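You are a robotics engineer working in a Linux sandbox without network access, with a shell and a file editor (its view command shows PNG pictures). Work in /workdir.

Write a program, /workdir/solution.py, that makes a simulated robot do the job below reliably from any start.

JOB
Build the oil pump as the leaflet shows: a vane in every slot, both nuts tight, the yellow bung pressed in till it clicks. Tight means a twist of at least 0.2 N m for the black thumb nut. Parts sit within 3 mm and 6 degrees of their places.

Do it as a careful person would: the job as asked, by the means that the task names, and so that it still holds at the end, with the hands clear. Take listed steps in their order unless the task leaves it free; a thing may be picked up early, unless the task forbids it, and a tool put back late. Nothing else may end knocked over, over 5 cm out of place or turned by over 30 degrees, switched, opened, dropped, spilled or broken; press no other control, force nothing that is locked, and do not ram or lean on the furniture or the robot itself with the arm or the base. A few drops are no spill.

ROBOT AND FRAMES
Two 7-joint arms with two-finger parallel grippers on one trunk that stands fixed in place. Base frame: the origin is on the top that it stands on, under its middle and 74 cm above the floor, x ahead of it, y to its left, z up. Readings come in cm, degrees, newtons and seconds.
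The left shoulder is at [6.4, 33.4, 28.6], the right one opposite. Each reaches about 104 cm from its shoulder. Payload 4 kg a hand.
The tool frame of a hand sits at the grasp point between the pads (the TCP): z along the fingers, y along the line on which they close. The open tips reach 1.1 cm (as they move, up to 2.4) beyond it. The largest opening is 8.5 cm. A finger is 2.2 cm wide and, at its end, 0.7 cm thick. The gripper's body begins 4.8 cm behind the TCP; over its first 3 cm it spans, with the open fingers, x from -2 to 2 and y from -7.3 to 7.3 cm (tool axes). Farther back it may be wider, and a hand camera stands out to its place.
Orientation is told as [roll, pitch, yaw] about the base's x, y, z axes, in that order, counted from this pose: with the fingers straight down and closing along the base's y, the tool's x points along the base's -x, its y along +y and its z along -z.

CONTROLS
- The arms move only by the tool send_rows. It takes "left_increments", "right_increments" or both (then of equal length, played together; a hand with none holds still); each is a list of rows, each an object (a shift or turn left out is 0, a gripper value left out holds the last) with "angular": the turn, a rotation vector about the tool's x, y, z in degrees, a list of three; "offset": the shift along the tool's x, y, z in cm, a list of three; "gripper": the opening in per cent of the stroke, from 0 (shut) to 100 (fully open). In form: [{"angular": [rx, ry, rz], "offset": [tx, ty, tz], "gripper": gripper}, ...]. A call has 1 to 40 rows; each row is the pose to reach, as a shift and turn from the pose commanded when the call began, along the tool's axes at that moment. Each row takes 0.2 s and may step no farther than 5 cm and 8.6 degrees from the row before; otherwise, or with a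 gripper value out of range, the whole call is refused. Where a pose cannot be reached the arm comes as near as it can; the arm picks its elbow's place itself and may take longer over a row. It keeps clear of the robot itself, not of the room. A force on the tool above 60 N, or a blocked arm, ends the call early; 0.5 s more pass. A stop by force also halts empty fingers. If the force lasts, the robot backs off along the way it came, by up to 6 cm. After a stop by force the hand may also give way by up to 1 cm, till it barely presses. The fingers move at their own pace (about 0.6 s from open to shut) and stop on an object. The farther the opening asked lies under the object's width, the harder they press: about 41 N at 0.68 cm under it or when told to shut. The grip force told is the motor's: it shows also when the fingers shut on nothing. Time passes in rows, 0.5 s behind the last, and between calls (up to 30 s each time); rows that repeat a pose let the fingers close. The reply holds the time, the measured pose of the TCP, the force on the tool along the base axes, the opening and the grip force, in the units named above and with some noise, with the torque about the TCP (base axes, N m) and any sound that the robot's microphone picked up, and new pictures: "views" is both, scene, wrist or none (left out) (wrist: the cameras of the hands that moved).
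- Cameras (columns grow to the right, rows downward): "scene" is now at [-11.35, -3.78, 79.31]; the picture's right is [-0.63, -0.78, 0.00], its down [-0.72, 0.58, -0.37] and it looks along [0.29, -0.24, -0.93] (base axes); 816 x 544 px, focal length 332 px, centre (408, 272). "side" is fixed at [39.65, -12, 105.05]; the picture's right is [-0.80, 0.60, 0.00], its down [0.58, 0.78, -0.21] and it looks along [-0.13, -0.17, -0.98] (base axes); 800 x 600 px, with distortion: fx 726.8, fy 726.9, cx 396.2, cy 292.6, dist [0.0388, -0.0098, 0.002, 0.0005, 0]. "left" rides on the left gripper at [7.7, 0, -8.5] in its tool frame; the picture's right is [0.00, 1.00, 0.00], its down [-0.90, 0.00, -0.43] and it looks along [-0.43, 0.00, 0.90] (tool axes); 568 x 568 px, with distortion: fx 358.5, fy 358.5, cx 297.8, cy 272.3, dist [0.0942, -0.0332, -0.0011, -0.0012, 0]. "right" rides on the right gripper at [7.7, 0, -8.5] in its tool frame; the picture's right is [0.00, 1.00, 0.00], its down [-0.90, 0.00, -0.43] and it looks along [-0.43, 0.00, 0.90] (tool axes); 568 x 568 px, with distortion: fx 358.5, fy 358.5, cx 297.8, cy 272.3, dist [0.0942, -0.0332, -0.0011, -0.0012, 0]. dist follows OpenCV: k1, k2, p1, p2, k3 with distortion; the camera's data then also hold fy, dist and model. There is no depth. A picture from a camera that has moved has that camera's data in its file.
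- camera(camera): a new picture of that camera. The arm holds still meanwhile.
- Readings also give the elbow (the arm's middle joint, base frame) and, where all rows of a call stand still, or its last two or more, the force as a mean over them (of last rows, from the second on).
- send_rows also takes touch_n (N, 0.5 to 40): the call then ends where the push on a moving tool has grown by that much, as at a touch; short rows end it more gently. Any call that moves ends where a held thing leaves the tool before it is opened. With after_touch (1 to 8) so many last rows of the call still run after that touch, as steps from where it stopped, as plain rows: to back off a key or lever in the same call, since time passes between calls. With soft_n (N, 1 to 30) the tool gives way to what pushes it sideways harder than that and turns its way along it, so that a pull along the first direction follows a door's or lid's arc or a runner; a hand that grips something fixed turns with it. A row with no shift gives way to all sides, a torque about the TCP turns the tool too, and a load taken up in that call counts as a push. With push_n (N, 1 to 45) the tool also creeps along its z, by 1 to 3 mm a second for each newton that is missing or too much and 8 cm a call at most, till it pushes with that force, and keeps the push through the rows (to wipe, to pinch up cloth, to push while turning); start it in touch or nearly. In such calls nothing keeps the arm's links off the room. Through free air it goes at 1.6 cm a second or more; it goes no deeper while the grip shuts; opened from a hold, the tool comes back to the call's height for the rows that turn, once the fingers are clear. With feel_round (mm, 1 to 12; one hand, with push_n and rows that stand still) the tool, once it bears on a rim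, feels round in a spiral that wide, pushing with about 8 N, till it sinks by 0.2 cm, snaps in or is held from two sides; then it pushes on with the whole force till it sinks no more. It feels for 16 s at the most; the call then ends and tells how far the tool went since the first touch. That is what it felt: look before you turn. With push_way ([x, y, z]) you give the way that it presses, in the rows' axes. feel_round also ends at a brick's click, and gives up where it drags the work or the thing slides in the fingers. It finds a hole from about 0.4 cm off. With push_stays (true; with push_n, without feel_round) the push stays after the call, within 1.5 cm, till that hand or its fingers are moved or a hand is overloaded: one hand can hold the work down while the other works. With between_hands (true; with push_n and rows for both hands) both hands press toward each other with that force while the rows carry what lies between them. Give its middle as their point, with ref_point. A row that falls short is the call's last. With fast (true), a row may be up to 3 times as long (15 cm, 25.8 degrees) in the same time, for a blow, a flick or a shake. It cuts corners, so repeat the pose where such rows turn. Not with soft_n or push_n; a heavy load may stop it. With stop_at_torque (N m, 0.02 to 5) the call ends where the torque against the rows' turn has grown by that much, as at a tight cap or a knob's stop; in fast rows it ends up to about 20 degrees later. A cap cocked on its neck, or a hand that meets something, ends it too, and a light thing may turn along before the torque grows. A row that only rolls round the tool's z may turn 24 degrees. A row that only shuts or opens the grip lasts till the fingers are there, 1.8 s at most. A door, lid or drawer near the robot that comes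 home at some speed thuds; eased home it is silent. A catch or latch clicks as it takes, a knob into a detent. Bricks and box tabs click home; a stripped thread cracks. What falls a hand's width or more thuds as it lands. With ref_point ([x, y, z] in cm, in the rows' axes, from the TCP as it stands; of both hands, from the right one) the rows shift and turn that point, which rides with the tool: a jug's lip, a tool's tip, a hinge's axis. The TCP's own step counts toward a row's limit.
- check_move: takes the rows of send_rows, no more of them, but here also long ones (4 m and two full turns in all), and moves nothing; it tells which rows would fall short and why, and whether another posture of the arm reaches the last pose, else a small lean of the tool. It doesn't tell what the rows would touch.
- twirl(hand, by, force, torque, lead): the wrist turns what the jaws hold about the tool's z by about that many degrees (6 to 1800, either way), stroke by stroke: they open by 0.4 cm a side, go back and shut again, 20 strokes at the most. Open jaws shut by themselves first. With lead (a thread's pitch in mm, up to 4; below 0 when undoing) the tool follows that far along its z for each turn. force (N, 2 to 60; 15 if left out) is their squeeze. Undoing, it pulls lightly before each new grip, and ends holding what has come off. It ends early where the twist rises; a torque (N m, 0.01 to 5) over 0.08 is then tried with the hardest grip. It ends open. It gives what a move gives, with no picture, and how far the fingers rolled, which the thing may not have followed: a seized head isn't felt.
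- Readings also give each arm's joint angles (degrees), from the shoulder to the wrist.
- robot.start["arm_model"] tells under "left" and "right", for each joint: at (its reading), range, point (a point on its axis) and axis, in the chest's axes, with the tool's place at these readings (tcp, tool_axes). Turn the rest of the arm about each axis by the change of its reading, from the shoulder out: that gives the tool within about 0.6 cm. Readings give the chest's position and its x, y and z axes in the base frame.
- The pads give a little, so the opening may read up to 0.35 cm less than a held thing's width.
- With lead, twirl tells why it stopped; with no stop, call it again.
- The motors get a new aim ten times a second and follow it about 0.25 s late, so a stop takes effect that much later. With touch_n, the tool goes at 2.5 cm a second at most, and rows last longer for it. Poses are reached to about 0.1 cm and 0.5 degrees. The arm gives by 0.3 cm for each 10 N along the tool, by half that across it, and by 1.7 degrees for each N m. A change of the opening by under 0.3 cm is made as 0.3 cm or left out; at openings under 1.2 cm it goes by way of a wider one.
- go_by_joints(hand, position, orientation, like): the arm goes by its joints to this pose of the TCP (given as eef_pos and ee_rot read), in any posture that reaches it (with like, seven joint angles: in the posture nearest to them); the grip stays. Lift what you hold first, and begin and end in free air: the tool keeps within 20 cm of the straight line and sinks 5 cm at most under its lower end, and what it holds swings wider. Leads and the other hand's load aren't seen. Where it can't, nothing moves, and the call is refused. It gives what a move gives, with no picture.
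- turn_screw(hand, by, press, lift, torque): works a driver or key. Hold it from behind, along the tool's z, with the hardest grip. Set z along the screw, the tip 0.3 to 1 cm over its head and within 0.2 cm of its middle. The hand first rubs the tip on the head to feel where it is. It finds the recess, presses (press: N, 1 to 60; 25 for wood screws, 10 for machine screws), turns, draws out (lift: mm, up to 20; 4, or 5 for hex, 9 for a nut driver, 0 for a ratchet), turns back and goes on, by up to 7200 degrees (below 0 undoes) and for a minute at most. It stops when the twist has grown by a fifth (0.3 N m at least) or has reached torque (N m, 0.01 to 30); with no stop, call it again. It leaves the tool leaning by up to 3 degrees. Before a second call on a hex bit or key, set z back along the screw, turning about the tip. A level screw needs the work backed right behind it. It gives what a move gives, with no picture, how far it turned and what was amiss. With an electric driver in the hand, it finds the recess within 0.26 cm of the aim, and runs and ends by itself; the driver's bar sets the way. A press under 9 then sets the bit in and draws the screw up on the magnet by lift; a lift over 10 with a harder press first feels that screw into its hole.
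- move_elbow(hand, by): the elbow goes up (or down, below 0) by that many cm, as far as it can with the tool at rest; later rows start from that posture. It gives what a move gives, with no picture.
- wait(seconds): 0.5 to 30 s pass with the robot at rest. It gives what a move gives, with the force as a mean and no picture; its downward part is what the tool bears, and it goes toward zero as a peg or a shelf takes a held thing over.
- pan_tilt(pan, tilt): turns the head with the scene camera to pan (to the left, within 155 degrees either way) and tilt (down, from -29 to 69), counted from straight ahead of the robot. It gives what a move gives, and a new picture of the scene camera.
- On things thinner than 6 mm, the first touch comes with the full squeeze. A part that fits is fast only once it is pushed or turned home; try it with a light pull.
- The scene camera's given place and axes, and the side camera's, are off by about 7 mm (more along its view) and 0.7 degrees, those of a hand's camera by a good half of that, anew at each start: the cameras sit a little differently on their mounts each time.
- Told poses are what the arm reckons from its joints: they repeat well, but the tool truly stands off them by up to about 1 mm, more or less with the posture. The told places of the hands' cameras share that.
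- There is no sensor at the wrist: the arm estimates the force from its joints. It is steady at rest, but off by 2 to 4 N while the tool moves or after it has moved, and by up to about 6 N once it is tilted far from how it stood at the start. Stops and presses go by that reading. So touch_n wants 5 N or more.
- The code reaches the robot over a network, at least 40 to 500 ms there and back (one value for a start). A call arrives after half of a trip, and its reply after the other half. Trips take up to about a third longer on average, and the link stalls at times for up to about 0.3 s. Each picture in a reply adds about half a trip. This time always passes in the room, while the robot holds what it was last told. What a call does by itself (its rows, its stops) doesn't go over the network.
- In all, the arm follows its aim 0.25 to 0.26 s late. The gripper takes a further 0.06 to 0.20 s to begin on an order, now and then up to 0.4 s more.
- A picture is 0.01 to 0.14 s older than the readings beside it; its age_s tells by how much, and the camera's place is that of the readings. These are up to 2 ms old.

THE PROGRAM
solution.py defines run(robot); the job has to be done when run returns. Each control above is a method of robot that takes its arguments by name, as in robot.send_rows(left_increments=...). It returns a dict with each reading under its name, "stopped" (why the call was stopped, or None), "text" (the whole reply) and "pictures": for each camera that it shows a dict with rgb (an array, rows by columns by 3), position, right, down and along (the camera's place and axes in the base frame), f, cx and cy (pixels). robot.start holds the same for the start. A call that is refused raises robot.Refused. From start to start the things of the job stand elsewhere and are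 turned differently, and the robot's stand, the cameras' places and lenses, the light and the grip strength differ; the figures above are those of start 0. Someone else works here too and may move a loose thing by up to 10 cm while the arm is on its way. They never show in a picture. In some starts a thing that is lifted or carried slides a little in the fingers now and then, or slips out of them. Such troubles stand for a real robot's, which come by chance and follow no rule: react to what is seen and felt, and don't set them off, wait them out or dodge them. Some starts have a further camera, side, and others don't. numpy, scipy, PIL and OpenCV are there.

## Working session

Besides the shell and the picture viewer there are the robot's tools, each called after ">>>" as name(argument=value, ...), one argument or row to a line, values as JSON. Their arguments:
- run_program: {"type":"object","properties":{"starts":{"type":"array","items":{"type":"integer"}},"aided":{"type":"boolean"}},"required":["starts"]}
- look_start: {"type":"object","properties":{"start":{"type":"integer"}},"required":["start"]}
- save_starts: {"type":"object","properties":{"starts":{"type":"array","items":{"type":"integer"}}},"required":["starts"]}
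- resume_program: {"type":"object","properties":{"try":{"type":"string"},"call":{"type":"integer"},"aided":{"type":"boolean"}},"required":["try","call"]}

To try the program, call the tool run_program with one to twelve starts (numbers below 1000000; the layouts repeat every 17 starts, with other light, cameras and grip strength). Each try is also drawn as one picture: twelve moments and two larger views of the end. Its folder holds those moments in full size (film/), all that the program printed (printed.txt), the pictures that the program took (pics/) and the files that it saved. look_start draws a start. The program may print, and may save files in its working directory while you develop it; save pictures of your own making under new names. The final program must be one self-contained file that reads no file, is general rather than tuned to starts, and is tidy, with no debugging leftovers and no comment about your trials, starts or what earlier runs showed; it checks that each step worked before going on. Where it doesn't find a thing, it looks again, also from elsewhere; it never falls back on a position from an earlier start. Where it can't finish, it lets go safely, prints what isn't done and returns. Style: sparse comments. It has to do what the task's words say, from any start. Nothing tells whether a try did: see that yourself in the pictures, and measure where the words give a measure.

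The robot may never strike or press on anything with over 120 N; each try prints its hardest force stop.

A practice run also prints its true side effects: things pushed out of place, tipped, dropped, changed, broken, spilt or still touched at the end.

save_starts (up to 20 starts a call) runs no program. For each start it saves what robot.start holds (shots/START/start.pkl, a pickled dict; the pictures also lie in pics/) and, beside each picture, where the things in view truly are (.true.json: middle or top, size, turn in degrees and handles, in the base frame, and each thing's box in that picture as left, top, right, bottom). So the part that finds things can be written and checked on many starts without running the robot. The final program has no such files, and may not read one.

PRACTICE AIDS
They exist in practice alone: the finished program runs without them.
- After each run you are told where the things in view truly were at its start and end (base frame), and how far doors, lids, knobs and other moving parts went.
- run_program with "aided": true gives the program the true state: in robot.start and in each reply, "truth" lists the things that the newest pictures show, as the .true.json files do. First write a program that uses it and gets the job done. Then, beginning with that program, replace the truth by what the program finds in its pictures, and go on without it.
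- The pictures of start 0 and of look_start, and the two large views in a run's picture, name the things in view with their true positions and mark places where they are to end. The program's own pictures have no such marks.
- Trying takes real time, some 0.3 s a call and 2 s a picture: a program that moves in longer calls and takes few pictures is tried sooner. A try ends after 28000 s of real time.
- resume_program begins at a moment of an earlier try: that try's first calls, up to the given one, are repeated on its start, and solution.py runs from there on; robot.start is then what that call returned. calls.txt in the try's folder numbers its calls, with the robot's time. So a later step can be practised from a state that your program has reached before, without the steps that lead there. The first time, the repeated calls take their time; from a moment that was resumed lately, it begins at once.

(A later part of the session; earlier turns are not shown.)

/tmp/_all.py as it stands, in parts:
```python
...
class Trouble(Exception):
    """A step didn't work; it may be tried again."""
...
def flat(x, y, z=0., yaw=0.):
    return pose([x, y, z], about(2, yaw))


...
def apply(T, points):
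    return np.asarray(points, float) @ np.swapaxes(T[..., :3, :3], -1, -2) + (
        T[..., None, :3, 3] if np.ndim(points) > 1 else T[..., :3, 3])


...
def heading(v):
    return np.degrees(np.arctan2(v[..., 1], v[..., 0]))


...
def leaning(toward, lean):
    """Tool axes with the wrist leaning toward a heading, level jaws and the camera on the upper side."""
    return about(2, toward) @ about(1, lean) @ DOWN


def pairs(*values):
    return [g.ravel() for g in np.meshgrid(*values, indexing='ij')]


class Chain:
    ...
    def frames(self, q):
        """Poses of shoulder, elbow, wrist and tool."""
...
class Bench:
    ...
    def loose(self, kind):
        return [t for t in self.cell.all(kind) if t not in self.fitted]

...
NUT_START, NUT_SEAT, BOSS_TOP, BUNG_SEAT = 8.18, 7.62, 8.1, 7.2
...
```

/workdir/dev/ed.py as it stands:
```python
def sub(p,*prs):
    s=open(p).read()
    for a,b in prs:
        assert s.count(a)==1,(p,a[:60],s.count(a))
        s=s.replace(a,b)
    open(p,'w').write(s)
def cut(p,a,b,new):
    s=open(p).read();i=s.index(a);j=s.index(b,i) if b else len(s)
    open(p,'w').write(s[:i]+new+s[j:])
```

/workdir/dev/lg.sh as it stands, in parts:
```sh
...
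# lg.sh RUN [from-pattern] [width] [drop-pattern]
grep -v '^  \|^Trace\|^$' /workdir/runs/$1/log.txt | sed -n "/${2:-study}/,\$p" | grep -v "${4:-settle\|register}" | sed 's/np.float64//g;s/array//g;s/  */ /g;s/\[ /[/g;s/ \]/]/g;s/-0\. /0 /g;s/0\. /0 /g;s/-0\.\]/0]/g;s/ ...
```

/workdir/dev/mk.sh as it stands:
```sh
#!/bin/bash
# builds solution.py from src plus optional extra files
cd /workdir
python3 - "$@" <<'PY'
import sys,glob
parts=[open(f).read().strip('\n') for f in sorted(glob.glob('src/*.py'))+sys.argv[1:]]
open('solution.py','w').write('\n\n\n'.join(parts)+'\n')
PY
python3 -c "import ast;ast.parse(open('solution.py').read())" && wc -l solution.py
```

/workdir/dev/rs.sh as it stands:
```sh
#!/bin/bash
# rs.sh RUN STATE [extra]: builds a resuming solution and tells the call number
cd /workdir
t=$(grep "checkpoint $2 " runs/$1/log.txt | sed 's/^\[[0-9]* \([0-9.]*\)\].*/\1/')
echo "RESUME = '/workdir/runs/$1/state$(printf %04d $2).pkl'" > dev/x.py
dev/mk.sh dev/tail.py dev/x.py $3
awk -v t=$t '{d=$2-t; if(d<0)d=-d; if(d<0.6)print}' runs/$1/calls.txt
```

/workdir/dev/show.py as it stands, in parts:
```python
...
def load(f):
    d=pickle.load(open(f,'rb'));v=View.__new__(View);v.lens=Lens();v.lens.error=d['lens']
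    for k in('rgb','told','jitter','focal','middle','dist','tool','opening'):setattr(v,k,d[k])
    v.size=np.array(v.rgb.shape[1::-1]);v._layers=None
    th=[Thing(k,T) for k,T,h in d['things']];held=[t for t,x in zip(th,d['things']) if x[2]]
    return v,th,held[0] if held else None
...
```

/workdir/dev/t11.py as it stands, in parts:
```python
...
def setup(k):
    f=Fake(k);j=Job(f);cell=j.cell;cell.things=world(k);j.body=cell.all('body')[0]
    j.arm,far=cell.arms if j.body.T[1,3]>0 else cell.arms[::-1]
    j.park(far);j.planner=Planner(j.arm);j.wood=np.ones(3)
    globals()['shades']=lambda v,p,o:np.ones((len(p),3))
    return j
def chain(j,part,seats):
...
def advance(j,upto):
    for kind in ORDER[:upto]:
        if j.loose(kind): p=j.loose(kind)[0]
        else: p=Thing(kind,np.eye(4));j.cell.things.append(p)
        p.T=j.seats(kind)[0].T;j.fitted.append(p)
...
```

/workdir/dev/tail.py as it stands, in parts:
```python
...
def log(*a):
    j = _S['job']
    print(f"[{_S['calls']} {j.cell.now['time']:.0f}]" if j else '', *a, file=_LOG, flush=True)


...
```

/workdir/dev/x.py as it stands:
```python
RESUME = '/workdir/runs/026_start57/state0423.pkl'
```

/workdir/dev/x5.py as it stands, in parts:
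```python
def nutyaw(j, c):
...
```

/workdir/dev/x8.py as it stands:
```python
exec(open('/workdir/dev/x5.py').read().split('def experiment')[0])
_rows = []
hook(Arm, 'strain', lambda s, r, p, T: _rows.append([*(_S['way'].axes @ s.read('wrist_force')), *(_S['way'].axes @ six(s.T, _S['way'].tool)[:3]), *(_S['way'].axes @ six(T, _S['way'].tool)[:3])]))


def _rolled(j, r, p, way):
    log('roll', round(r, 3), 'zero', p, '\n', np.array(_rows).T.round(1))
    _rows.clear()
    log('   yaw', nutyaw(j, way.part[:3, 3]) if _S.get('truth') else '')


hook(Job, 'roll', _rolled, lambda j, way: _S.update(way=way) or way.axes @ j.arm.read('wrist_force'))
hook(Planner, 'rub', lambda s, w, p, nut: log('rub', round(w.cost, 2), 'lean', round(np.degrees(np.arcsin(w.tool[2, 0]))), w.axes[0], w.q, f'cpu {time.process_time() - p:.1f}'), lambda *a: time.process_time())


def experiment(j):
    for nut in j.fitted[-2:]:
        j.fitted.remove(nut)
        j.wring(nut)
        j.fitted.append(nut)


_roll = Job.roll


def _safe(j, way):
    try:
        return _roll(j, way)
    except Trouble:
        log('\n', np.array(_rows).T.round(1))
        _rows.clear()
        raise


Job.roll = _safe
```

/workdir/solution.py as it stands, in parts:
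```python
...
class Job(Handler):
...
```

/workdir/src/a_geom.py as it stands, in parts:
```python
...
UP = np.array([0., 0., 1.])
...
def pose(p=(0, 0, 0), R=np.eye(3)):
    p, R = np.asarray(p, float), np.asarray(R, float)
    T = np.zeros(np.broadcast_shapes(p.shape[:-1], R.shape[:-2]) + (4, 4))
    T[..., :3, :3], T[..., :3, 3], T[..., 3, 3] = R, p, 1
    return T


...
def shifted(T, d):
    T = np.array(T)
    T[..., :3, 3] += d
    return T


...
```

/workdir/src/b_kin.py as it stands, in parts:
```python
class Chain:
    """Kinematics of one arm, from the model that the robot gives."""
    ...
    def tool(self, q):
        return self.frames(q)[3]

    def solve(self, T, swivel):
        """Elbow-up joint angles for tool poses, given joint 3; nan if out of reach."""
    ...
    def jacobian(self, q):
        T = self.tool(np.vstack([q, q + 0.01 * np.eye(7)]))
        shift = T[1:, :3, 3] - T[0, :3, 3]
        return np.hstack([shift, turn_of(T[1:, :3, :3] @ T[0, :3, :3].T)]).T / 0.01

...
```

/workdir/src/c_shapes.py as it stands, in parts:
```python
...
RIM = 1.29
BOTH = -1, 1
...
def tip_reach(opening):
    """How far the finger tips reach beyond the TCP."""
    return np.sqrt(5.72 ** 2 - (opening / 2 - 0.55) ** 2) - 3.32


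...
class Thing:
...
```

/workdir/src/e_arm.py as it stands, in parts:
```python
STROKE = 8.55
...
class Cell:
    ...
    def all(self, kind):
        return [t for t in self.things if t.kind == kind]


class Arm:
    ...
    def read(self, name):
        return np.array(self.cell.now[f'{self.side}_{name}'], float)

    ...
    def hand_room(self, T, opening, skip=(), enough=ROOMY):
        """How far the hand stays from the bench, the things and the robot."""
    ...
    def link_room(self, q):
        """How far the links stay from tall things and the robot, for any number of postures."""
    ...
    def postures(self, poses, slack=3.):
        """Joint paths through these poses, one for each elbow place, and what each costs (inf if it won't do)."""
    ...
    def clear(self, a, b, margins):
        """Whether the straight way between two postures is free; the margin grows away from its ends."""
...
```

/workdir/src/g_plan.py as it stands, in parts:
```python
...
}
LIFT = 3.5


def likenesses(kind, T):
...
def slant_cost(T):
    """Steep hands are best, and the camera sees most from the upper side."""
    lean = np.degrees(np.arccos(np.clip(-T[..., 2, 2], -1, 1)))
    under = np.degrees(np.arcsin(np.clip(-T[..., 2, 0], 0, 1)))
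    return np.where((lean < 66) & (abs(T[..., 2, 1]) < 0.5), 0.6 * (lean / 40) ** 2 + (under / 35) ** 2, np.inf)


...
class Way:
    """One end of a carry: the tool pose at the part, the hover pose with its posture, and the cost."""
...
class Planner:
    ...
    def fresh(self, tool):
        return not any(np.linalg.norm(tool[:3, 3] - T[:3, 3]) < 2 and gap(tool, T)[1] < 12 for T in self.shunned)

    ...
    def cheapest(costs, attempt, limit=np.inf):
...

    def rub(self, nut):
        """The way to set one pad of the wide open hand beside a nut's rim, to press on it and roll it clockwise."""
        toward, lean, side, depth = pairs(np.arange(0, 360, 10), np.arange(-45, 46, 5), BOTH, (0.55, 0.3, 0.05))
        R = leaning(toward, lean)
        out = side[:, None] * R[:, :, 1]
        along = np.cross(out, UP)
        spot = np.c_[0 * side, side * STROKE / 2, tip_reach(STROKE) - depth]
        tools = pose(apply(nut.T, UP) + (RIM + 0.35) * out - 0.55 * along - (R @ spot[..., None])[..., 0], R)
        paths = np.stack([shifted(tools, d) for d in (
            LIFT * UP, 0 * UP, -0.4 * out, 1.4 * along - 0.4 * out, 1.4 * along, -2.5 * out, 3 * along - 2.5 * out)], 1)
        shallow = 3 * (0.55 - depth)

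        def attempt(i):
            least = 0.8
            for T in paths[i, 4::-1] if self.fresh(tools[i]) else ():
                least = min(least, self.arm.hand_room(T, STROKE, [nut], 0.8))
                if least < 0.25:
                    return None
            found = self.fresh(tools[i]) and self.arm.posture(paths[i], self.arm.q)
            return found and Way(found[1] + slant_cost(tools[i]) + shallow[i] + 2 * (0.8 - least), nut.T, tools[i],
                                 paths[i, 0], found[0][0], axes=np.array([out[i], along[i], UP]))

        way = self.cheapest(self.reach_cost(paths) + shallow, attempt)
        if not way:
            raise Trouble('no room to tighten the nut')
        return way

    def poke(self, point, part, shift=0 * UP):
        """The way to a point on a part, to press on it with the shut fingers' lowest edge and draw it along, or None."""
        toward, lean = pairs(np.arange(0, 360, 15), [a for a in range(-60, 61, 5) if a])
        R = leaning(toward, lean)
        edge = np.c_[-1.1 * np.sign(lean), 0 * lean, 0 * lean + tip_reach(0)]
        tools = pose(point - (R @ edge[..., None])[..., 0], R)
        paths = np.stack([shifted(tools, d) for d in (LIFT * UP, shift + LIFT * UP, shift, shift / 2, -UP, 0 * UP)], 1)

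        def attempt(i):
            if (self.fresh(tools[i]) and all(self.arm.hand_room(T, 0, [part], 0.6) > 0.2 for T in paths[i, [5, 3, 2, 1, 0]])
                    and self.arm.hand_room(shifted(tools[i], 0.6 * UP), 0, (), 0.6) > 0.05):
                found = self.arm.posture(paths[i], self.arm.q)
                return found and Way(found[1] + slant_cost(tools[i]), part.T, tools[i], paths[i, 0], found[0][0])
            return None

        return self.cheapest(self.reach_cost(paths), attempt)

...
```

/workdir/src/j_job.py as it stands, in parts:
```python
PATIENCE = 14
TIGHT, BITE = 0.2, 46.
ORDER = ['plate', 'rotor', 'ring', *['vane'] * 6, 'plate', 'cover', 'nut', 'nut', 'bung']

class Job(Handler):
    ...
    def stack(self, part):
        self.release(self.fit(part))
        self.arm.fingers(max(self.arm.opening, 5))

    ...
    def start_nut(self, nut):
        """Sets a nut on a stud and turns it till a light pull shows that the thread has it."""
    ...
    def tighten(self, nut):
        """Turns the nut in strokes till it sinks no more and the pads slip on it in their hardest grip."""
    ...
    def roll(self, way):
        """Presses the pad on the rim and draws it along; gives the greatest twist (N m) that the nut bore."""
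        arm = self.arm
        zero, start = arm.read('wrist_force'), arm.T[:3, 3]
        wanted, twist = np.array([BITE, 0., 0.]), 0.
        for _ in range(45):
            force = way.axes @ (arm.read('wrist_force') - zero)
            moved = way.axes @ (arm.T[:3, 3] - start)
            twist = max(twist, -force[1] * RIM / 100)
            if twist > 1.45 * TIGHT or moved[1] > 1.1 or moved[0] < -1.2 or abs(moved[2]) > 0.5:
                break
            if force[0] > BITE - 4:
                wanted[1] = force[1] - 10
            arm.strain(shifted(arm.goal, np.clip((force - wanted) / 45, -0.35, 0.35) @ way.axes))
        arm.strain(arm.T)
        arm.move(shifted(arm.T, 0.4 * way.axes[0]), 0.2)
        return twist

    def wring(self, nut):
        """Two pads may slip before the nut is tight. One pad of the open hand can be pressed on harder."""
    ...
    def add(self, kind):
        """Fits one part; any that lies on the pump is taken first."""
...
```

```bash
cd /workdir && sed -n 1,60p dev/lib.py && cat > /tmp/a.py <<'EOF'
import pickle,numpy as np
exec(open('/workdir/src/a_geom.py').read());exec(open('/workdir/src/b_kin.py').read())
np.set_printoptions(precision=2,suppress=True,linewidth=200)
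s=pickle.load(open('/workdir/shots/6/start.pkl','rb'))
print(s['arm_model']['left'].keys(), s['arm_model']['left']['range'])
ch=Chain(s['arm_model']['left'],s['chest position'])
print(ch.hand,ch.upper,ch.fore)
def tau(T,q3,F,p):
    q=ch.solve(T,q3); J=ch.jacobian(q)
    M=np.cross(p-T[:3,3],F)/100
    return q,(J[:3].T@F)/100*180/np.pi+J[3:].T@M
q=np.array([-55.65,12.72,0,133.52,0,33.75,-44.35]);T=shifted(ch.tool(q),-3.5*UP)
u=np.array([-.98,-.17,0]);t=np.cross(u,UP);c=np.array([18.5,55,8.6])
for f in ((30.4,3,3.6),(36.9,3.7,5),(40.6,3.7,3.7),(42.5,1.4,4),(42.2,-2.7,5),(40.7,-5.2,2),(39,-7.1,2),(38.5,-7.5,4),(39.5,-7.5,1.3)):
    print(f,*tau(T,0,f[0]*u+f[1]*t+f[2]*UP,c+1.29*u))
u=-u;t=-t
T=pose(c+UP*(tip_reach if 0 else 0)+UP*.6-3*u-.3*t,T[:3,:3]) if 0 else pose(c+.6*UP-3*u-.3*t,T[:3,:3])
for f in ((45.4,26.2,6),(43.9,12.2,3),(44.3,1.5,0),(38.8,-8.4,0),(23.9,-12.3,0)):
    print(f,*tau(T,0,f[0]*u+f[1]*t+f[2]*UP,c+1.29*u))
EOF
python3 /tmp/a.py
```

```text
import glob,pickle,time,sys,json,os
_src=''.join(open(f).read() for f in sorted(glob.glob('/workdir/src/*.py')))
open('/tmp/_all.py','w').write(_src)
exec(compile(_src,'/tmp/_all.py','exec'))
exec(open('/workdir/dev/draw.py').read())
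np.set_printoptions(precision=3,suppress=True,linewidth=200)
dict_keys(['at', 'range', 'point', 'axis', 'slides', 'tcp', 'tool_axes']) [[-175.0, 175.0], [-126.0, 126.0], [-175.0, 175.0], [2.0, 145.0], [-175.0, 175.0], [-117.0, 117.0], [-175.0, 175.0]]
30.95001049090648 42.08396148494582 31.43724670591922
(30.4, 3, 3.6) [-55.65  18.59   0.   136.34   0.    25.07 -44.35] [-6.35  2.91  7.34 10.95  3.19  6.03 -0.02]
(36.9, 3.7, 5) [-55.65  18.59   0.   136.34   0.    25.07 -44.35] [-7.71  3.37  8.92 13.19  3.89  7.33 -0.02]
(40.6, 3.7, 3.7) [-55.65  18.59   0.   136.34   0.    25.07 -44.35] [-8.43  4.2   9.74 14.87  4.21  8.1  -0.04]
(42.5, 1.4, 4) [-55.65  18.59   0.   136.34   0.    25.07 -44.35] [-8.46  4.72  9.72 16.61  4.09  9.04 -0.14]
(42.2, -2.7, 5) [-55.65  18.59   0.   136.34   0.    25.07 -44.35] [-7.8   5.02  8.87 18.13  3.55  9.91 -0.3 ]
(40.7, -5.2, 2) [-55.65  18.59   0.   136.34   0.    25.07 -44.35] [-7.14  5.9   8.04 18.9   3.06 10.08 -0.39]
(39, -7.1, 2) [-55.65  18.59   0.   136.34   0.    25.07 -44.35] [-6.53  5.93  7.3  19.01  2.66 10.13 -0.45]
(38.5, -7.5, 4) [-55.65  18.59   0.   136.34   0.    25.07 -44.35] [-6.37  5.43  7.13 18.75  2.59 10.16 -0.47]
(39.5, -7.5, 1.3) [-55.65  18.59   0.   136.34   0.    25.07 -44.35] [-6.57  6.23  7.33 19.46  2.65 10.31 -0.47]
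(45.4, 26.2, 6) [-66.75  15.8    0.   141.18  -0.    23.01 -33.25] [ 13.34  -2.12 -15.72  -2.57  -5.61  -1.02   0.98]
(43.9, 12.2, 3) [-66.75  15.8    0.   141.18  -0.    23.01 -33.25] [ 10.63  -3.51 -12.47  -8.7   -5.02  -4.38   0.39]
(44.3, 1.5, 0) [-66.75  15.8    0.   141.18  -0.    23.01 -33.25] [  8.86  -4.56 -10.33 -13.8   -4.72  -7.2   -0.07]
(38.8, -8.4, 0) [-66.75  15.8    0.   141.18  -0.    23.01 -33.25] [  6.09  -5.61  -7.05 -16.98  -3.86  -8.86  -0.47]
(23.9, -12.3, 0) [-66.75  15.8    0.   141.18  -0.    23.01 -33.25] [  2.52  -4.64  -2.88 -14.05  -2.18  -7.33  -0.59]
```

```bash
cd /workdir && cat dev/fake.py | head -60; sed -n 1,50p dev/t11.py
```

```text
# kinematic stand-in for the robot, for dry runs of the planner
class Fake:
    class Refused(Exception): pass
    def __init__(s,k):
        s.start=pickle.load(open(f'/workdir/shots/{k}/start.pkl','rb'));s.now=dict(s.start);s.calls=0
        s.c={h:Chain(s.start['arm_model'][h],s.start['chest position']) for h in('left','right')}
    def set(s,h,q,dt):
        T=s.c[h].tool(q);s.now=dict(s.now);s.calls+=1
        s.now.update({h+'_joint angles':list(q),h+'_eef_pos':list(T[:3,3]),h+'_ee_rot':list(Rotation.from_matrix(T[:3,:3]@DOWN).as_euler('xyz',degrees=True)),'time':s.now['time']+dt,'stopped':None})
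        return s.now
    def go_by_joints(s,hand,position,orientation,like): return s.set(hand,np.array(like),1.4+.048*abs(np.array(like)-s.now[hand+'_joint angles']).max())
    def send_rows(s,**kw):
        for h in s.c:
            rows=kw.get(h+'_increments')
            if rows:
                q=np.array(s.now[h+'_joint angles']);T=s.c[h].tool(q)
                p=s.c[h].follow(q,[T@pose(r['offset'],turn(r['angular'])) for r in rows])
                if s.c[h].slack(p).min()<0: print('LIMIT',p[s.c[h].slack(p).argmin()])
                s.set(h,p[-1],.5+.2*len(rows))
                if 'gripper' in rows[-1]: s.now[h+'_opening']=rows[-1]['gripper']*.0855
        return s.now
    def camera(s,camera): return {'pictures':{camera:s.start['pictures'][camera]}}
# coverage of the planner: whole layouts ("L k...") or random drops ("D kind n k...")
exec(open('/workdir/dev/t7.py').read().split("if __name__")[0])
def setup(k):
    f=Fake(k);j=Job(f);cell=j.cell;cell.things=world(k);j.body=cell.all('body')[0]
    j.arm,far=cell.arms if j.body.T[1,3]>0 else cell.arms[::-1]
    j.park(far);j.planner=Planner(j.arm);j.wood=np.ones(3)
    globals()['shades']=lambda v,p,o:np.ones((len(p),3))
    return j
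def chain(j,part,seats):
    out=[];t0=time.time();j.main=j.arm;j.press=lambda *a:None
    for _ in range(7):
        w=j.plan(part,seats)
        if not w:
            hemmed=min(part.clearance(t) for t in j.others(part))<1
            c=part.centre
            if hemmed and j.drag(part): out.append(f'drag{(part.centre-c)[:2]}');continue
            other,=[a for a in j.cell.arms if a is not j.arm];j.park(j.arm,55)
            w=j.detour(Planner(other),part,seats)
            if w: out.append('relay');part.T=w.put.part;continue
            if j.drag(part): out.append(f'drag{(part.centre-c)[:2]}');continue
            return None,'+'.join(out)+f' NONE {time.time()-t0:.0f}s'
        out.append(f'w{w.width:.1f}c{w.cost:.0f}');part.T=w.put.part
        if .1<abs(part.T[2,2])<.9: out[-1]+='tip';part.T=flat(*part.centre[:2],0,30)@resting(part.kind,np.eye(3) if part.kind=='cover' else ON_END,0)
        if w.put.seat in seats: return w,'+'.join(out)+f' {time.time()-t0:.0f}s'
    return None,'+'.join(out)+'LOOP'
def advance(j,upto):
    for kind in ORDER[:upto]:
        if j.loose(kind): p=j.loose(kind)[0]
        else: p=Thing(kind,np.eye(4));j.cell.things.append(p)
        p.T=j.seats(kind)[0].T;j.fitted.append(p)
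if __name__=='__main__':
  if sys.argv[1]=='L':
    for k in map(int,sys.argv[2:]):
        j=setup(k);out=[]
        for kind in ORDER:
            if not j.loose(kind): advance1=Thing(kind,j.seats(kind)[0].T);j.fitted.append(advance1);j.cell.things.append(advance1);continue
            part=j.loose(kind)[0];at_=part.T[:2,3].copy();seats=j.seats(kind);w,msg=chain(j,part,seats)
            if not w: part.T=seats[0].T
            if not w or '+' in msg or w.cost>7: out.append(f'{kind} {at_} {msg}')
            j.fitted.append(part)
        print(k,'; '.join(out),flush=True)
  else:
    kind,n=sys.argv[2],int(sys.argv[3]);tot=bad=0
    for k in map(int,sys.argv[4:]):
        rng=np.random.default_rng(k);j=setup(k);advance(j,ORDER.index(kind))
        if not j.loose(kind): continue
        part=j.loose(kind)[0];src=[t.centre for t in j.loose(kind)];seats=j.seats(kind);out=[]
        for i in range(n):
            R=about(0,180) if 'U' in os.environ else ([np.eye(3)]+FALLEN[kind])[rng.choice(len(FALLEN[kind])+1,p=np.r_[.5,np.ones(len(FALLEN[kind]))/len(FALLEN[kind])*.5])]
            while True:
```

```bash
cd /workdir && python3 - <<'EOF'
exec(open('dev/ed.py').read())
cut('src/g_plan.py', '    def rub(self, nut):', '    def poke(self', '''    def rub(self, nut):
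        """The way to set one pad of the wide open hand beside a nut's rim, and how hard the wrist can press there."""
        arm = self.arm
        toward, lean, side = pairs(np.arange(0, 360, 6), np.arange(-45, 46, 5), BOTH)
        R = leaning(toward, lean)
        out = side[:, None] * R[:, :, 1]
        along = np.cross(out, UP)
        spot = apply(nut.T, UP) + RIM * out
        tools = pose(spot + (0.35 - STROKE / 2) * out - 0.55 * along - (tip_reach(STROKE) - 0.55) * R[:, :, 2], R)
        q, costs = arm.postures(np.stack([shifted(tools, d) for d in (LIFT * UP, 0 * UP, 2 * along - 3 * out)], 1))
        _, elbow, wrist, _ = arm.chain.frames(q[:, :, 1])
        levers = [abs((np.cross(spot[:, None] - wrist[..., :3, 3], push[:, None]) * axis).sum(-1)) / 100
                  for push in (out, out - 0.55 * along) for axis in (elbow[..., :3, 2], wrist[..., :3, 1])]
        bites = np.minimum(WRIST_TORQUE / np.nan_to_num(np.max(levers, 0), nan=9), BITE)
        costs = np.where(bites > 0.75 * BITE, 0.3 * (costs + slant_cost(tools)[:, None]) + 0.4 * (BITE - bites), np.inf)

        def attempt(i):
            fit = [k for k in np.argsort(costs[i])[:3] if costs[i, k] < np.inf and arm.link_room(q[i, k]).min() > 0.3]
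            for rise in (0., 0.25, 0.5) if fit and self.fresh(tools[i]) else ():
                tool = shifted(tools[i], rise * UP)
                moves = (-0.6 * out[i], 1.3 * along[i] - 0.6 * out[i], 1.3 * along[i], 0 * UP, LIFT * UP)
                if all(arm.hand_room(shifted(tool, d), STROKE, [nut], 0.4) > 0.3 for d in moves):
                    return Way(costs[i, fit[0]] + 2 * rise, nut.T, tool, shifted(tools[i], LIFT * UP), q[i, fit[0], 0],
                               axes=np.array([out[i], along[i], UP]), bite=bites[i, fit[0]])
            return None

        way = self.cheapest(costs.min(1), attempt)
        if not way:
            raise Trouble('no room to tighten the nut')
        return way

''')
sub('src/g_plan.py', ('LIFT = 3.5\n', 'LIFT = 3.5\nBITE, WRIST_TORQUE = 46., 9.2\n'))
sub('src/j_job.py', ("TIGHT, BITE = 0.2, 46.\n", "TIGHT = 0.2\n"),
    ("np.array([BITE, 0., 0.])", "np.array([way.bite, 0., 0.])"), ("force[0] > BITE - 4", "force[0] > way.bite - 4"))
EOF
cat > dev/t14.py <<'EOF'
exec(open('/workdir/dev/t11.py').read().split("if __name__=='__main__'")[0])
for k in map(int,sys.argv[1:]):
    j=setup(k);advance(j,11)
    for first in (0,1):
        seats=j.seats('nut')
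        for n,s in enumerate(seats[::-1] if first else seats):
            nut=Thing('nut',flat(*s.T[:2,3],NUT_SEAT));j.cell.things.append(nut)
            out=[]
            j.planner.shunned.clear()
            for _ in range(3 if n else 1):
                t0=time.time()
                try: w=j.planner.rub(nut)
                except Trouble as e: out.append('NONE');break
                j.planner.shunned.append(w.tool)
                out.append(f'bite {w.bite:.0f} c {w.cost:.1f} lean {np.degrees(np.arcsin(w.tool[2,0])):.0f} q6 {w.q[5]:.0f} u {heading(w.axes[0]):.0f} rise {LIFT-(w.hover-w.tool)[2,3]:.2f} {time.time()-t0:.0f}s')
            print(k,nut.T[:2,3],n,' | '.join(out),flush=True)
        del j.cell.things[-2:]
EOF
python3 dev/t14.py 0 1 6
```

```text
0 [ 16.5 -32. ] 0 bite 45 c 2.0 lean -30 q6 51 u 132 rise 0.50 0s
0 [ 16.5 -40. ] 1 bite 46 c 1.4 lean -25 q6 50 u 78 rise 0.50 0s | bite 46 c 1.5 lean -25 q6 50 u 54 rise 0.50 0s | bite 46 c 1.6 lean -25 q6 50 u 36 rise 0.50 0s
0 [ 16.5 -40. ] 0 bite 46 c 1.4 lean -25 q6 50 u 78 rise 0.50 0s
0 [ 16.5 -32. ] 1 bite 45 c 2.0 lean -30 q6 51 u 132 rise 0.50 0s | bite 45 c 2.2 lean -35 q6 52 u 144 rise 0.50 0s | bite 45 c 2.2 lean 35 q6 52 u 144 rise 0.50 0s
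1 [ 16.5 -42. ] 0 bite 46 c 1.4 lean 35 q6 50 u -12 rise 0.50 1s
1 [ 16.5 -50. ] 1 bite 46 c 0.6 lean -15 q6 47 u 24 rise 0.25 1s | bite 46 c 0.6 lean -15 q6 47 u 42 rise 0.25 1s | bite 46 c 0.6 lean -15 q6 46 u 12 rise 0.25 1s
1 [ 16.5 -50. ] 0 bite 46 c 0.6 lean -15 q6 47 u 24 rise 0.25 1s
1 [ 16.5 -42. ] 1 bite 46 c 1.4 lean 35 q6 50 u -12 rise 0.50 1s | bite 46 c 1.4 lean -25 q6 50 u 24 rise 0.50 1s | bite 46 c 1.5 lean -20 q6 48 u 60 rise 0.50 1s
6 [18.5 47. ] 0 bite 46 c 0.6 lean -15 q6 46 u 156 rise 0.25 1s
6 [18.5 55. ] 1 bite 46 c 0.1 lean 0 q6 35 u -84 rise 0.00 1s | bite 46 c 0.1 lean 0 q6 35 u -84 rise 0.00 1s | bite 46 c 0.1 lean 0 q6 33 u 156 rise 0.00 1s
6 [18.5 55. ] 0 bite 46 c 0.1 lean 0 q6 35 u -84 rise 0.00 1s
6 [18.5 47. ] 1 bite 46 c 0.6 lean -15 q6 46 u 156 rise 0.25 0s | bite 46 c 0.7 lean -15 q6 47 u 174 rise 0.25 1s | bite 46 c 0.7 lean -10 q6 43 u -60 rise 0.25 1s
```

```bash
cd /workdir && grep -H "checkpoint.*bung" runs/026_start5[12]/log.txt | cut -c1-160; sed -i "s/log('rub', round(w.cost, 2),/log('rub', round(w.cost, 2), round(w.bite),/" dev/x8.py; dev/rs.sh 026_start57 423 dev/x8.py
```

```text
runs/026_start51/log.txt:[407 1041] == checkpoint 407 bung
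runs/026_start51/log.txt:[459 1157] == checkpoint 459 bung
runs/026_start52/log.txt:[440 1113] == checkpoint 440 bung
2745 solution.py
416 1027.5 s send_rows
```

>>> resume_program(
  try="026_start57",
  call=416,
  aided=true,
)

```text
start 57: the program ran to its end; ended at 1085 s after 52 calls; force stops 0; side effects: none; picture: runs/034_start57/film.png
truly, at the start (base frame, cm): port plate middle [15.0, 77.5, 2.2], turned -90.0 degrees; port plate middle [24.0, 77.5, 2.2], turned -90.0 degrees; pump rotor middle [1.8, 68.9, 1.2], turned -143.0 degrees; cam ring middle [27.7, 54.2, 1.2], turned 167.0 degrees; pump vane middle [16.5, 30.2, 1.8], turned 0.0 degrees; pump vane middle [16.5, 26.0, 1.8], turned 0.0 degrees; pump vane middle [16.5, 21.8, 1.8], turned 0.0 degrees; pump vane middle [24.0, 30.2, 1.8], turned 0.0 degrees; pump vane middle [24.0, 26.0, 1.8], turned 0.0 degrees; pump vane middle [24.0, 21.8, 1.8], turned 0.0 degrees; pump cover middle [9.1, 43.1, 0.9], turned 4.0 degrees; black thumb nut middle [5.7, 53.7, 0.8], turned 25.0 degrees; black thumb nut middle [23.3, 38.8, 0.8], turned 92.0 degrees; priming bung middle [32.9, 21.1, 1.0], turned 144.0 degrees; pump leaflet middle [49.1, 48.3, 13.3], turned -87.0 degrees; pen pot middle [52.0, 13.0, 4.9], turned -90.0 degrees
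truly, at the end (base frame, cm): port plate middle [18.5, 51.0, 6.1], turned 90.0 degrees; port plate middle [18.5, 51.0, 3.1], turned 90.0 degrees; cam ring middle [18.5, 51.0, 4.6], turned -90.0 degrees; pump cover middle [18.5, 51.0, 7.2], turned 90.0 degrees; black thumb nut middle [18.5, 55.0, 8.3], turned -104.0 degrees; black thumb nut middle [18.5, 47.0, 8.3], turned 5.0 degrees; priming bung middle [32.9, 21.1, 1.0], turned 144.0 degrees; pump leaflet middle [49.1, 48.3, 13.3], turned -87.0 degrees; box leaflet middle [44.9, -25.0, 13.3], turned -90.0 degrees; spares box left back ear middle [23.9, -28.2, 0.2], turned to 0.0 degrees (shut 90.0, open 0.0); spares box left lid wing middle [22.9, -37.9, 0.2], turned to 0.0 degrees (shut 90.0, open 0.0); spares box left side middle [23.9, -18.3, 0.2], turned to 0.0 degrees (shut 90.0, open 0.0)
truly, parts that move: spares box left back ear turns from 90 (shut) to 0 (open) degrees: 0 at the start, 0 to 0 on the way, 0 at the end; spares box left lid wing turns from 90 (shut) to 0 (open) degrees: 0 at the start, 0 to 0 on the way, 0 at the end; spares box left side turns from 90 (shut) to 0 (open) degrees: 0 at the start, 0 to 0 on the way, 0 at the end
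```

```bash
cd /workdir && head -70 runs/034_start57/log.txt | sed 's/np.float64//g;s/  */ /g' | cut -c1-220
```

```text
[423 1026] rub 0.01 46 lean -5 [-0.74 0.67 -0. ] [-54.31 13.3 0. 133.02 0.88 38.65 5.6 ] cpu 0.3
[426 1030] register [ 0.08 -0.04 0. 0. -0.01 -0.01]
[426 1030] sight 66 nut True 0.8 [-0. -0.03 -0.08 0.07 -0.1 -0. ] z 7.58
[446 1053] roll 0.292 zero [-0.76 -0.39 2.1 ] 
 [[ -2.2 3.8 13.5 22.4 31.8 41.2 44.3 46.3 45.1 43.8 46. 44.7 43.6 45.9 44.8 44.5 47.2 2.5]
 [ -0.8 -1.1 -0.2 0.3 -0.4 0.2 -0. -3.4 -6.4 -9.6 -12.2 -14.8 -17.2 -19.8 -21.5 -21.5 -23. -0.2]
 [ 2.5 2.9 0.1 1.8 2.1 1.6 -0.7 2. 3.6 4.6 3. 4.2 5. 2.8 3.1 3.6 1.6 2.8]
 [ -0.4 -0.5 -0.6 -0.6 -0.6 -0.6 -0.6 -0.6 -0.6 -0.6 -0.6 -0.6 -0.6 -0.6 -0.6 -0.6 -0.6 -0.5]
 [ -0. 0. 0. 0.1 0.1 0.1 0.1 0.1 0.1 0.1 0.1 0.2 0.2 0.2 0.4 0.7 0.8 0.9]
 [ -0.1 -0.1 -0.1 -0.1 -0.2 -0.2 -0.2 -0.2 -0.2 -0.2 -0.2 -0.2 -0.2 -0.2 -0.2 -0.2 -0.2 -0.2]
 [ -0.4 -0.7 -1.1 -1.4 -1.8 -2.1 -2.2 -2.2 -2.2 -2.2 -2.2 -2.2 -2.2 -2.2 -2.2 -2.2 -2.2 -0.6]
 [ -0. -0. -0. -0. -0. -0. -0. 0.2 0.4 0.7 0.9 1.1 1.3 1.5 1.8 2. 2.2 0.8]
 [ -0.1 -0.1 -0.1 -0.1 -0.1 -0.1 -0.1 -0.2 -0.2 -0.1 -0.1 -0.1 -0. 0. 0.1 0.1 0.1 -0.2]]
[446 1053] {'name': 'black thumb nut', 'centre': [18.5, 55.0, 8.3], 'size': [2.6, 2.6, 1.5], 'yaw': -104.0, 'tilt': 0, 'foot_top_z': [7.6, 9.1]}
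[446 1053] yaw -104.0
[447 1055] rub 0.6 46 lean -15 [-0.91 0.41 -0. ] [-39.86 14.44 10. 134.53 -9.19 46.08 -8.89] cpu 0.6
[450 1058] register [ 0.07 -0.04 0. 0.01 0.02 0.05]
[450 1058] sight 67 nut True 0.76 [ 0.02 -0.02 -0.03 0.07 -0.18 -0. ] z 7.64
[472 1083] roll 0.274 zero [-1.05 -0.63 4.7 ] 
 [[ -0.7 6. 15.2 25.4 37.3 40.5 43.8 43.7 44. 44.2 41.4 44.2 44.8 42. 45.3 44. 45.4 45. 44.4 2.4]
 [ -0. 0.5 2.4 2.2 3.1 2.3 3. -1.7 -4.7 -7.6 -11.1 -13. -15.6 -19.2 -21.2 -20.9 -21.5 -21.7 -21.9 0.9]
 [ 3.4 2.9 3.3 4.8 5. 5.2 3.1 6.6 5. 5.3 5.8 6.1 3.8 6.8 4.6 3.9 4.1 4.2 3.6 2.4]
 [ -0.4 -0.5 -0.5 -0.6 -0.6 -0.6 -0.6 -0.6 -0.6 -0.6 -0.6 -0.6 -0.6 -0.6 -0.6 -0.6 -0.5 -0.6 -0.6 -0.5]
 [ 0. -0. -0. -0. 0. 0. 0. 0. 0.1 0.1 0.1 0.1 0.1 0.2 0.3 0.5 0.7 1. 1.2 1.3]
 [ -0. -0.1 -0.1 -0.1 -0.1 -0.1 -0.1 -0.2 -0.2 -0.2 -0.2 -0.2 -0.2 -0.2 -0.2 -0.2 -0.2 -0.2 -0.2 -0.2]
 [ -0.4 -0.7 -1.1 -1.4 -1.8 -1.9 -2. -2.1 -2.1 -2.1 -2.1 -2.2 -2.2 -2.2 -2.3 -2.3 -2.3 -2.3 -2.3 -0.6]
 [ -0. 0. 0. 0.1 0.2 0.2 0.3 0.5 0.7 1. 1.2 1.4 1.6 1.9 2.1 2.3 2.5 2.7 3. 1.2]
 [ -0. -0.1 -0.1 -0.1 -0.1 -0.1 -0.1 -0.1 -0.1 -0.1 -0.1 -0.1 -0. -0. 0. 0. -0. -0. -0. -0.2]]
[472 1083] yaw 5.0
[473 1085] end cpu 2 fitted 13
```

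```bash
cd /workdir && grep -H "checkpoint.*nut" runs/026_start57/log.txt | cut -c1-160; cat > dev/x9.py <<'EOF'
exec(open('/workdir/dev/x8.py').read().split('def experiment')[0])


def experiment(j):
    a = j.arm
    play = a.play
    a.play = lambda poses, opening=None, **k: play(poses, 2.28 if opening == 0 and len(poses) > 5 else opening, **k)
    j.add('nut')
    del a.play
    nut = j.fitted.pop()
    c = nut.T[:3, 3]
    log('weak', nutyaw(j, c))
    strain = a.strain
    a.strain = lambda T: (strain(T), _rows[-1].append(nutyaw(j, c) if _rows[-1][0] > 35 else 0))
    j.wring(nut)
    j.wring(nut)
    del a.strain
    j.tighten(nut)
    log('full', nutyaw(j, c))
    j.wring(nut)
EOF
s=$(grep "checkpoint.*nut" runs/026_start57/log.txt | tail -1 | awk '{print $5}'); dev/rs.sh 026_start57 $s dev/x9.py
```

```text
runs/026_start57/log.txt:[269 559] == checkpoint 269 nut
runs/026_start57/log.txt:[346 800] == checkpoint 346 nut
2730 solution.py
339 799.6 s send_rows
```

>>> resume_program(
  try="026_start57",
  call=339,
  aided=true,
)

```text
start 57: the program crashed; ended at 799 s after 0 calls; force stops 0; side effects: none; picture: runs/035_start57/film.png
truly, at the start (base frame, cm): port plate middle [15.0, 77.5, 2.2], turned -90.0 degrees; port plate middle [24.0, 77.5, 2.2], turned -90.0 degrees; pump rotor middle [1.8, 68.9, 1.2], turned -143.0 degrees; cam ring middle [27.7, 54.2, 1.2], turned 167.0 degrees; pump vane middle [16.5, 30.2, 1.8], turned 0.0 degrees; pump vane middle [16.5, 26.0, 1.8], turned 0.0 degrees; pump vane middle [16.5, 21.8, 1.8], turned 0.0 degrees; pump vane middle [24.0, 30.2, 1.8], turned 0.0 degrees; pump vane middle [24.0, 26.0, 1.8], turned 0.0 degrees; pump vane middle [24.0, 21.8, 1.8], turned 0.0 degrees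; pump cover middle [9.1, 43.1, 0.9], turned 4.0 degrees; black thumb nut middle [5.7, 53.7, 0.8], turned 25.0 degrees; black thumb nut middle [23.3, 38.8, 0.8], turned 92.0 degrees; priming bung middle [32.9, 21.1, 1.0], turned 144.0 degrees; pump leaflet middle [49.1, 48.3, 13.3], turned -87.0 degrees; pen pot middle [52.0, 13.0, 4.9], turned -90.0 degrees
truly, at the end (base frame, cm): port plate middle [18.5, 51.0, 6.1], turned 90.0 degrees; port plate middle [18.5, 51.0, 3.1], turned 90.0 degrees; pump rotor middle [18.5, 51.0, 4.6], turned 90.0 degrees; cam ring middle [18.5, 51.0, 4.6], turned -90.0 degrees; pump vane middle [18.5, 49.5, 4.6], turned 90.0 degrees; pump vane middle [19.8, 50.2, 4.6], turned -30.0 degrees; pump vane middle [19.8, 51.8, 4.6], turned 30.0 degrees; pump vane middle [18.5, 52.5, 4.6], turned 89.0 degrees; pump vane middle [17.1, 50.2, 4.6], turned 29.0 degrees; pump cover middle [18.5, 51.0, 7.3], turned 90.0 degrees; black thumb nut middle [18.5, 55.0, 8.3], turned -103.0 degrees; black thumb nut middle [23.3, 38.8, 0.8], turned 92.0 degrees; priming bung middle [32.9, 21.1, 1.0], turned 144.0 degrees; pump leaflet middle [49.1, 48.3, 13.3], turned -87.0 degrees; box leaflet middle [44.9, -25.0, 13.3], turned -90.0 degrees; spares box left back ear middle [23.9, -28.2, 0.2], turned to 0.0 degrees (shut 90.0, open 0.0)
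truly, parts that move: spares box left back ear turns from 90 (shut) to 0 (open) degrees: 0 at the start, 0 to 0 on the way, 0 at the end; spares box inner wall turns from 90 (shut) to 0 (open) degrees: 0 at the start, 0 to 0 on the way, 0 at the end; spares box wall top turns from 90 (shut) to 0 (open) degrees: -0 at the start, -0 to -0 on the way, -0 at the end
Traceback (most recent call last):
  File "solution.py", line 2711, in <module>
    exec(open('/workdir/dev/x8.py').read().split('def experiment')[0])
    ~~~~^^^^^^^^^^^^^^^^^^^^^^^^^^^^^^^^^^^^^^^^^^^^^^^^^^^^^^^^^^^^^^
  File "<string>", line 1
    exec(open('/workdir/dev/x5.py').read().split('
                                                 ^
SyntaxError: unterminated string literal (detected at line 1)
```

```bash
cd /workdir && cat runs/035_start57/log.txt | sed 's/np.float64//g;s/  */ /g' | grep -v "register\|settle" | awk '/roll/{n=0} {n++} !(n>=4 && n<=10 && /^ \[/ && n!=6)' | cut -c1-200
```

```text
(no output)
```

```bash
cd /workdir && python3 - <<'EOF'
s=open('dev/x5.py').read().split('def experiment')[0]
t=open('dev/x8.py').read()
head=t[t.index('_rows = []'):t.index('def experiment')]
tail=t[t.index('_roll = Job.roll'):]
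open('dev/xr.py','w').write(s+head+tail)
x=open('dev/x9.py').read()
open('dev/x9.py','w').write(x[x.index('\ndef experiment(j)'):])
open('dev/x8.py','w').write(t[t.index('\ndef experiment(j)'):t.index('_roll = Job.roll')])
EOF
dev/rs.sh 026_start57 346 "dev/xr.py dev/x9.py"; python3 -c "
import runpy,os;os.chdir('/tmp');runpy.run_path('/workdir/solution.py')"
```

```text
2765 solution.py
339 799.6 s send_rows
```

>>> resume_program(
  try="026_start57",
  call=339,
  aided=true,
)

```text
start 57: the program ran to its end; ended at 799 s after 0 calls; force stops 0; side effects: none; picture: runs/036_start57/film.png
truly, at the start (base frame, cm): port plate middle [15.0, 77.5, 2.2], turned -90.0 degrees; port plate middle [24.0, 77.5, 2.2], turned -90.0 degrees; pump rotor middle [1.8, 68.9, 1.2], turned -143.0 degrees; cam ring middle [27.7, 54.2, 1.2], turned 167.0 degrees; pump vane middle [16.5, 30.2, 1.8], turned 0.0 degrees; pump vane middle [16.5, 26.0, 1.8], turned 0.0 degrees; pump vane middle [16.5, 21.8, 1.8], turned 0.0 degrees; pump vane middle [24.0, 30.2, 1.8], turned 0.0 degrees; pump vane middle [24.0, 26.0, 1.8], turned 0.0 degrees; pump vane middle [24.0, 21.8, 1.8], turned 0.0 degrees; pump cover middle [9.1, 43.1, 0.9], turned 4.0 degrees; black thumb nut middle [5.7, 53.7, 0.8], turned 25.0 degrees; black thumb nut middle [23.3, 38.8, 0.8], turned 92.0 degrees; priming bung middle [32.9, 21.1, 1.0], turned 144.0 degrees; pump leaflet middle [49.1, 48.3, 13.3], turned -87.0 degrees; pen pot middle [52.0, 13.0, 4.9], turned -90.0 degrees
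truly, at the end (base frame, cm): port plate middle [18.5, 51.0, 6.1], turned 90.0 degrees; port plate middle [18.5, 51.0, 3.1], turned 90.0 degrees; cam ring middle [18.5, 51.0, 4.6], turned -90.0 degrees; pump cover middle [18.5, 51.0, 7.3], turned 90.0 degrees; black thumb nut middle [18.5, 55.0, 8.3], turned -103.0 degrees; black thumb nut middle [23.3, 38.8, 0.8], turned 92.0 degrees; priming bung middle [32.9, 21.1, 1.0], turned 144.0 degrees; pump leaflet middle [49.1, 48.3, 13.3], turned -87.0 degrees; box leaflet middle [44.9, -25.0, 13.3], turned -90.0 degrees; spares box left back ear middle [23.9, -28.2, 0.2], turned to 0.0 degrees (shut 90.0, open 0.0); spares box left lid wing middle [22.9, -37.9, 0.2], turned to 0.0 degrees (shut 90.0, open 0.0); spares box left side middle [23.9, -18.3, 0.2], turned to 0.0 degrees (shut 90.0, open 0.0)
truly, parts that move: spares box left back ear turns from 90 (shut) to 0 (open) degrees: 0 at the start, 0 to 0 on the way, 0 at the end; spares box left lid wing turns from 90 (shut) to 0 (open) degrees: 0 at the start, 0 to 0 on the way, 0 at the end; spares box left side turns from 90 (shut) to 0 (open) degrees: 0 at the start, 0 to 0 on the way, 0 at the end
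EXC AttributeError: Can't get local object 'experiment.<locals>.<lambda>'
```

```bash
cd /workdir && cat runs/036_start57/log.txt | sed 's/np.float64//g;s/  */ /g' | grep -v "register\|settle" | awk '/roll/{n=0} {n++} !(n>=4 && n<=10 && /^ \[/ && n!=6)' | cut -c1-200
```

```text
[346 799] Traceback (most recent call last):
 File "solution.py", line 2699, in run
 _resume(robot, RESUME)
 ~~~~~~~^^^^^^^^^^^^^^^
 File "solution.py", line 2686, in _resume
 globals().get('experiment', Job.assemble)(j)
 ~~~~~~~~~~~~~~~~~~~~~~~~~~~~~~~~~~~~~~~~~^^^
 File "solution.py", line 2753, in experiment
 j.add('nut')
 ~~~~~^^^^^^^
 File "solution.py", line 2557, in g
 pre = before(self, *a, **k) if before else None
 ~~~~~~^^^^^^^^^^^^^^^
 File "solution.py", line 2672, in checkpoint
 _P(open(f'state{_S["calls"]:04d}.pkl', 'wb')).dump((j, _S['calls'], _S['n']))
 ~~~~~~~~~~~~~~~~~~~~~~~~~~~~~~~~~~~~~~~~~~~~~~~~~~^^^^^^^^^^^^^^^^^^^^^^^^^^^
AttributeError: Can't get local object 'experiment.<locals>.<lambda>'

[346 799] end cpu 0 fitted 12
```

```bash
cd /workdir && python3 - <<'EOF'
exec(open('dev/ed.py').read())
sub('dev/x9.py', ("    j.add('nut')\n    del a.play\n    nut = j.fitted.pop()\n", "    nut = j.loose('nut')[0]\n    j.start_nut(nut)\n    j.tighten(nut)\n    del a.play\n"))
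EOF
dev/rs.sh 026_start57 346 "dev/xr.py dev/x9.py"
```

```text
2766 solution.py
339 799.6 s send_rows
```

>>> resume_program(
  try="026_start57",
  call=339,
  aided=true,
)

```text
start 57: the program ran to its end; ended at 1033 s after 83 calls; force stops 0; side effects: none; picture: runs/037_start57/film.png
truly, at the start (base frame, cm): port plate middle [15.0, 77.5, 2.2], turned -90.0 degrees; port plate middle [24.0, 77.5, 2.2], turned -90.0 degrees; pump rotor middle [1.8, 68.9, 1.2], turned -143.0 degrees; cam ring middle [27.7, 54.2, 1.2], turned 167.0 degrees; pump vane middle [16.5, 30.2, 1.8], turned 0.0 degrees; pump vane middle [16.5, 26.0, 1.8], turned 0.0 degrees; pump vane middle [16.5, 21.8, 1.8], turned 0.0 degrees; pump vane middle [24.0, 30.2, 1.8], turned 0.0 degrees; pump vane middle [24.0, 26.0, 1.8], turned 0.0 degrees; pump vane middle [24.0, 21.8, 1.8], turned 0.0 degrees; pump cover middle [9.1, 43.1, 0.9], turned 4.0 degrees; black thumb nut middle [5.7, 53.7, 0.8], turned 25.0 degrees; black thumb nut middle [23.3, 38.8, 0.8], turned 92.0 degrees; priming bung middle [32.9, 21.1, 1.0], turned 144.0 degrees; pump leaflet middle [49.1, 48.3, 13.3], turned -87.0 degrees; pen pot middle [52.0, 13.0, 4.9], turned -90.0 degrees
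truly, at the end (base frame, cm): port plate middle [18.5, 51.0, 6.1], turned 90.0 degrees; port plate middle [18.5, 51.0, 3.1], turned 90.0 degrees; cam ring middle [18.5, 51.0, 4.6], turned -90.0 degrees; pump cover middle [18.5, 51.0, 7.2], turned 90.0 degrees; black thumb nut middle [18.5, 55.0, 8.3], turned -103.0 degrees; black thumb nut middle [18.5, 47.0, 8.3], turned 28.0 degrees; priming bung middle [32.9, 21.1, 1.0], turned 144.0 degrees; pump leaflet middle [49.1, 48.3, 13.3], turned -87.0 degrees; box leaflet middle [44.9, -25.0, 13.3], turned -90.0 degrees; spares box left back ear middle [23.9, -28.2, 0.2], turned to 0.0 degrees (shut 90.0, open 0.0); spares box left lid wing middle [22.9, -37.9, 0.2], turned to 0.0 degrees (shut 90.0, open 0.0); spares box left side middle [23.9, -18.3, 0.2], turned to 0.0 degrees (shut 90.0, open 0.0)
truly, parts that move: spares box left back ear turns from 90 (shut) to 0 (open) degrees: 0 at the start, 0 to 0 on the way, 0 at the end; spares box left lid wing turns from 90 (shut) to 0 (open) degrees: 0 at the start, 0 to 0 on the way, 0 at the end; spares box left side turns from 90 (shut) to 0 (open) degrees: 0 at the start, 0 to 0 on the way, 0 at the end; spares box inner wall turns from 90 (shut) to 0 (open) degrees: 0 at the start, 0 to 0 on the way, 0 at the end
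EXC NameError: name '_rows' is not defined. Did you mean: '_roll'?
```

```bash
cd /workdir && cat runs/037_start57/log.txt | sed 's/np.float64//g;s/  */ /g' | grep -v "register\|settle" | awk '/roll/{n=0} {n++} !(n>=4 && n<=10 && /^ \[/ && n!=6)' | cut -c1-200
```

```text
[346 799] plan nut final cost 3.4 lean -20 drop 0.00 open 3.98 cpu 0
[351 805] confirm 56 nut True 0.81 [-0.02 0.04 0.02 0.01 -0.03 -0. ]
[356 813] held nut 2.59 31.1 [0.03 0. 0.04 0. 0.03 0. ]
[361 819] hold 57 0.76 [ 0.14 -0.13 -0.1 -0.17 0.9 0.07] TRUE [ 0.15 -0.07 0.03] tilt 0 vs 1 yaw -16
[363 822] lower 0.27 [ 1.2 -2.4 9.3]
[368 830] strokes 150.0 -25 [-85.67 14.58 -10. 135.28 -19.26 50.29 -29.45]
[371 836] sight 58 nut True 0.81 [ 0.01 0.01 0.1 0.17 0.1 -0. ] z 8.28
[374 839] sight 59 nut True 0.73 [ 0.01 0.01 0. 0.13 0.13 -0. ] z 8.28
[382 869] sight 60 nut True 0.68 [-0. 0.01 -0.15 0.22 0.12 0. ] z 8.13
[390 900] sight 61 nut True 0.66 [-0.01 0.01 -0.15 0.11 0.09 0. ] z 7.98
[398 931] sight 62 nut True 0.61 [-0. -0. -0.16 0.1 0.06 0. ] z 7.82
[406 963] sight 63 nut True 0.65 [-0. -0. -0.16 0.02 0.01 0. ] z 7.66
[414 993] sight 64 nut True 0.66 [-0. 0. -0.01 -0.02 -0.01 -0. ] z 7.64
[422 1024] sight 65 nut True 0.61 [ 0. 0.01 -0. 0.04 0.04 -0. ] z 7.64
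[423 1026] tight 0.1
[423 1026] {'name': 'black thumb nut', 'centre': [18.5, 47.0, 8.3], 'size': [2.6, 2.6, 1.5], 'yaw': 28.0, 'tilt': 0, 'foot_top_z': [7.6, 9.1]}
[423 1026] weak 28.0
[426 1030] sight 66 nut True 0.75 [ 0.01 -0.02 -0.01 0.1 -0.19 -0. ] z 7.63
[428 1033] Traceback (most recent call last):
 File "solution.py", line 2699, in run
 _resume(robot, RESUME)
 ~~~~~~~^^^^^^^^^^^^^^^
 File "solution.py", line 2686, in _resume
 globals().get('experiment', Job.assemble)(j)
 ~~~~~~~~~~~~~~~~~~~~~~~~~~~~~~~~~~~~~~~~~^^^
 File "solution.py", line 2761, in experiment
 j.wring(nut)
 ~~~~~~~^^^^^
 File "solution.py", line 2435, in wring
 before, twist = twist, self.roll(way)
 ~~~~~~~~~^^^^^
 File "solution.py", line 2739, in _safe
 return _roll(j, way)
 File "solution.py", line 2417, in roll
 arm.strain(shifted(arm.goal, np.clip((force - wanted) / 45, -0.35, 0.35) @ way.axes))
 ~~~~~~~~~~^^^^^^^^^^^^^^^^^^^^^^^^^^^^^^^^^^^^^^^^^^^^^^^^^^^^^^^^^^^^^^^^^^^^^^^^^^^
 File "solution.py", line 2760, in <lambda>
 a.strain = lambda T: (strain(T), _rows[-1].append(nutyaw(j, c) if _rows[-1][0] > 35 else 0))
 ^^^^^
NameError: name '_rows' is not defined. Did you mean: '_roll'?

[428 1033] end cpu 5 fitted 12
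```

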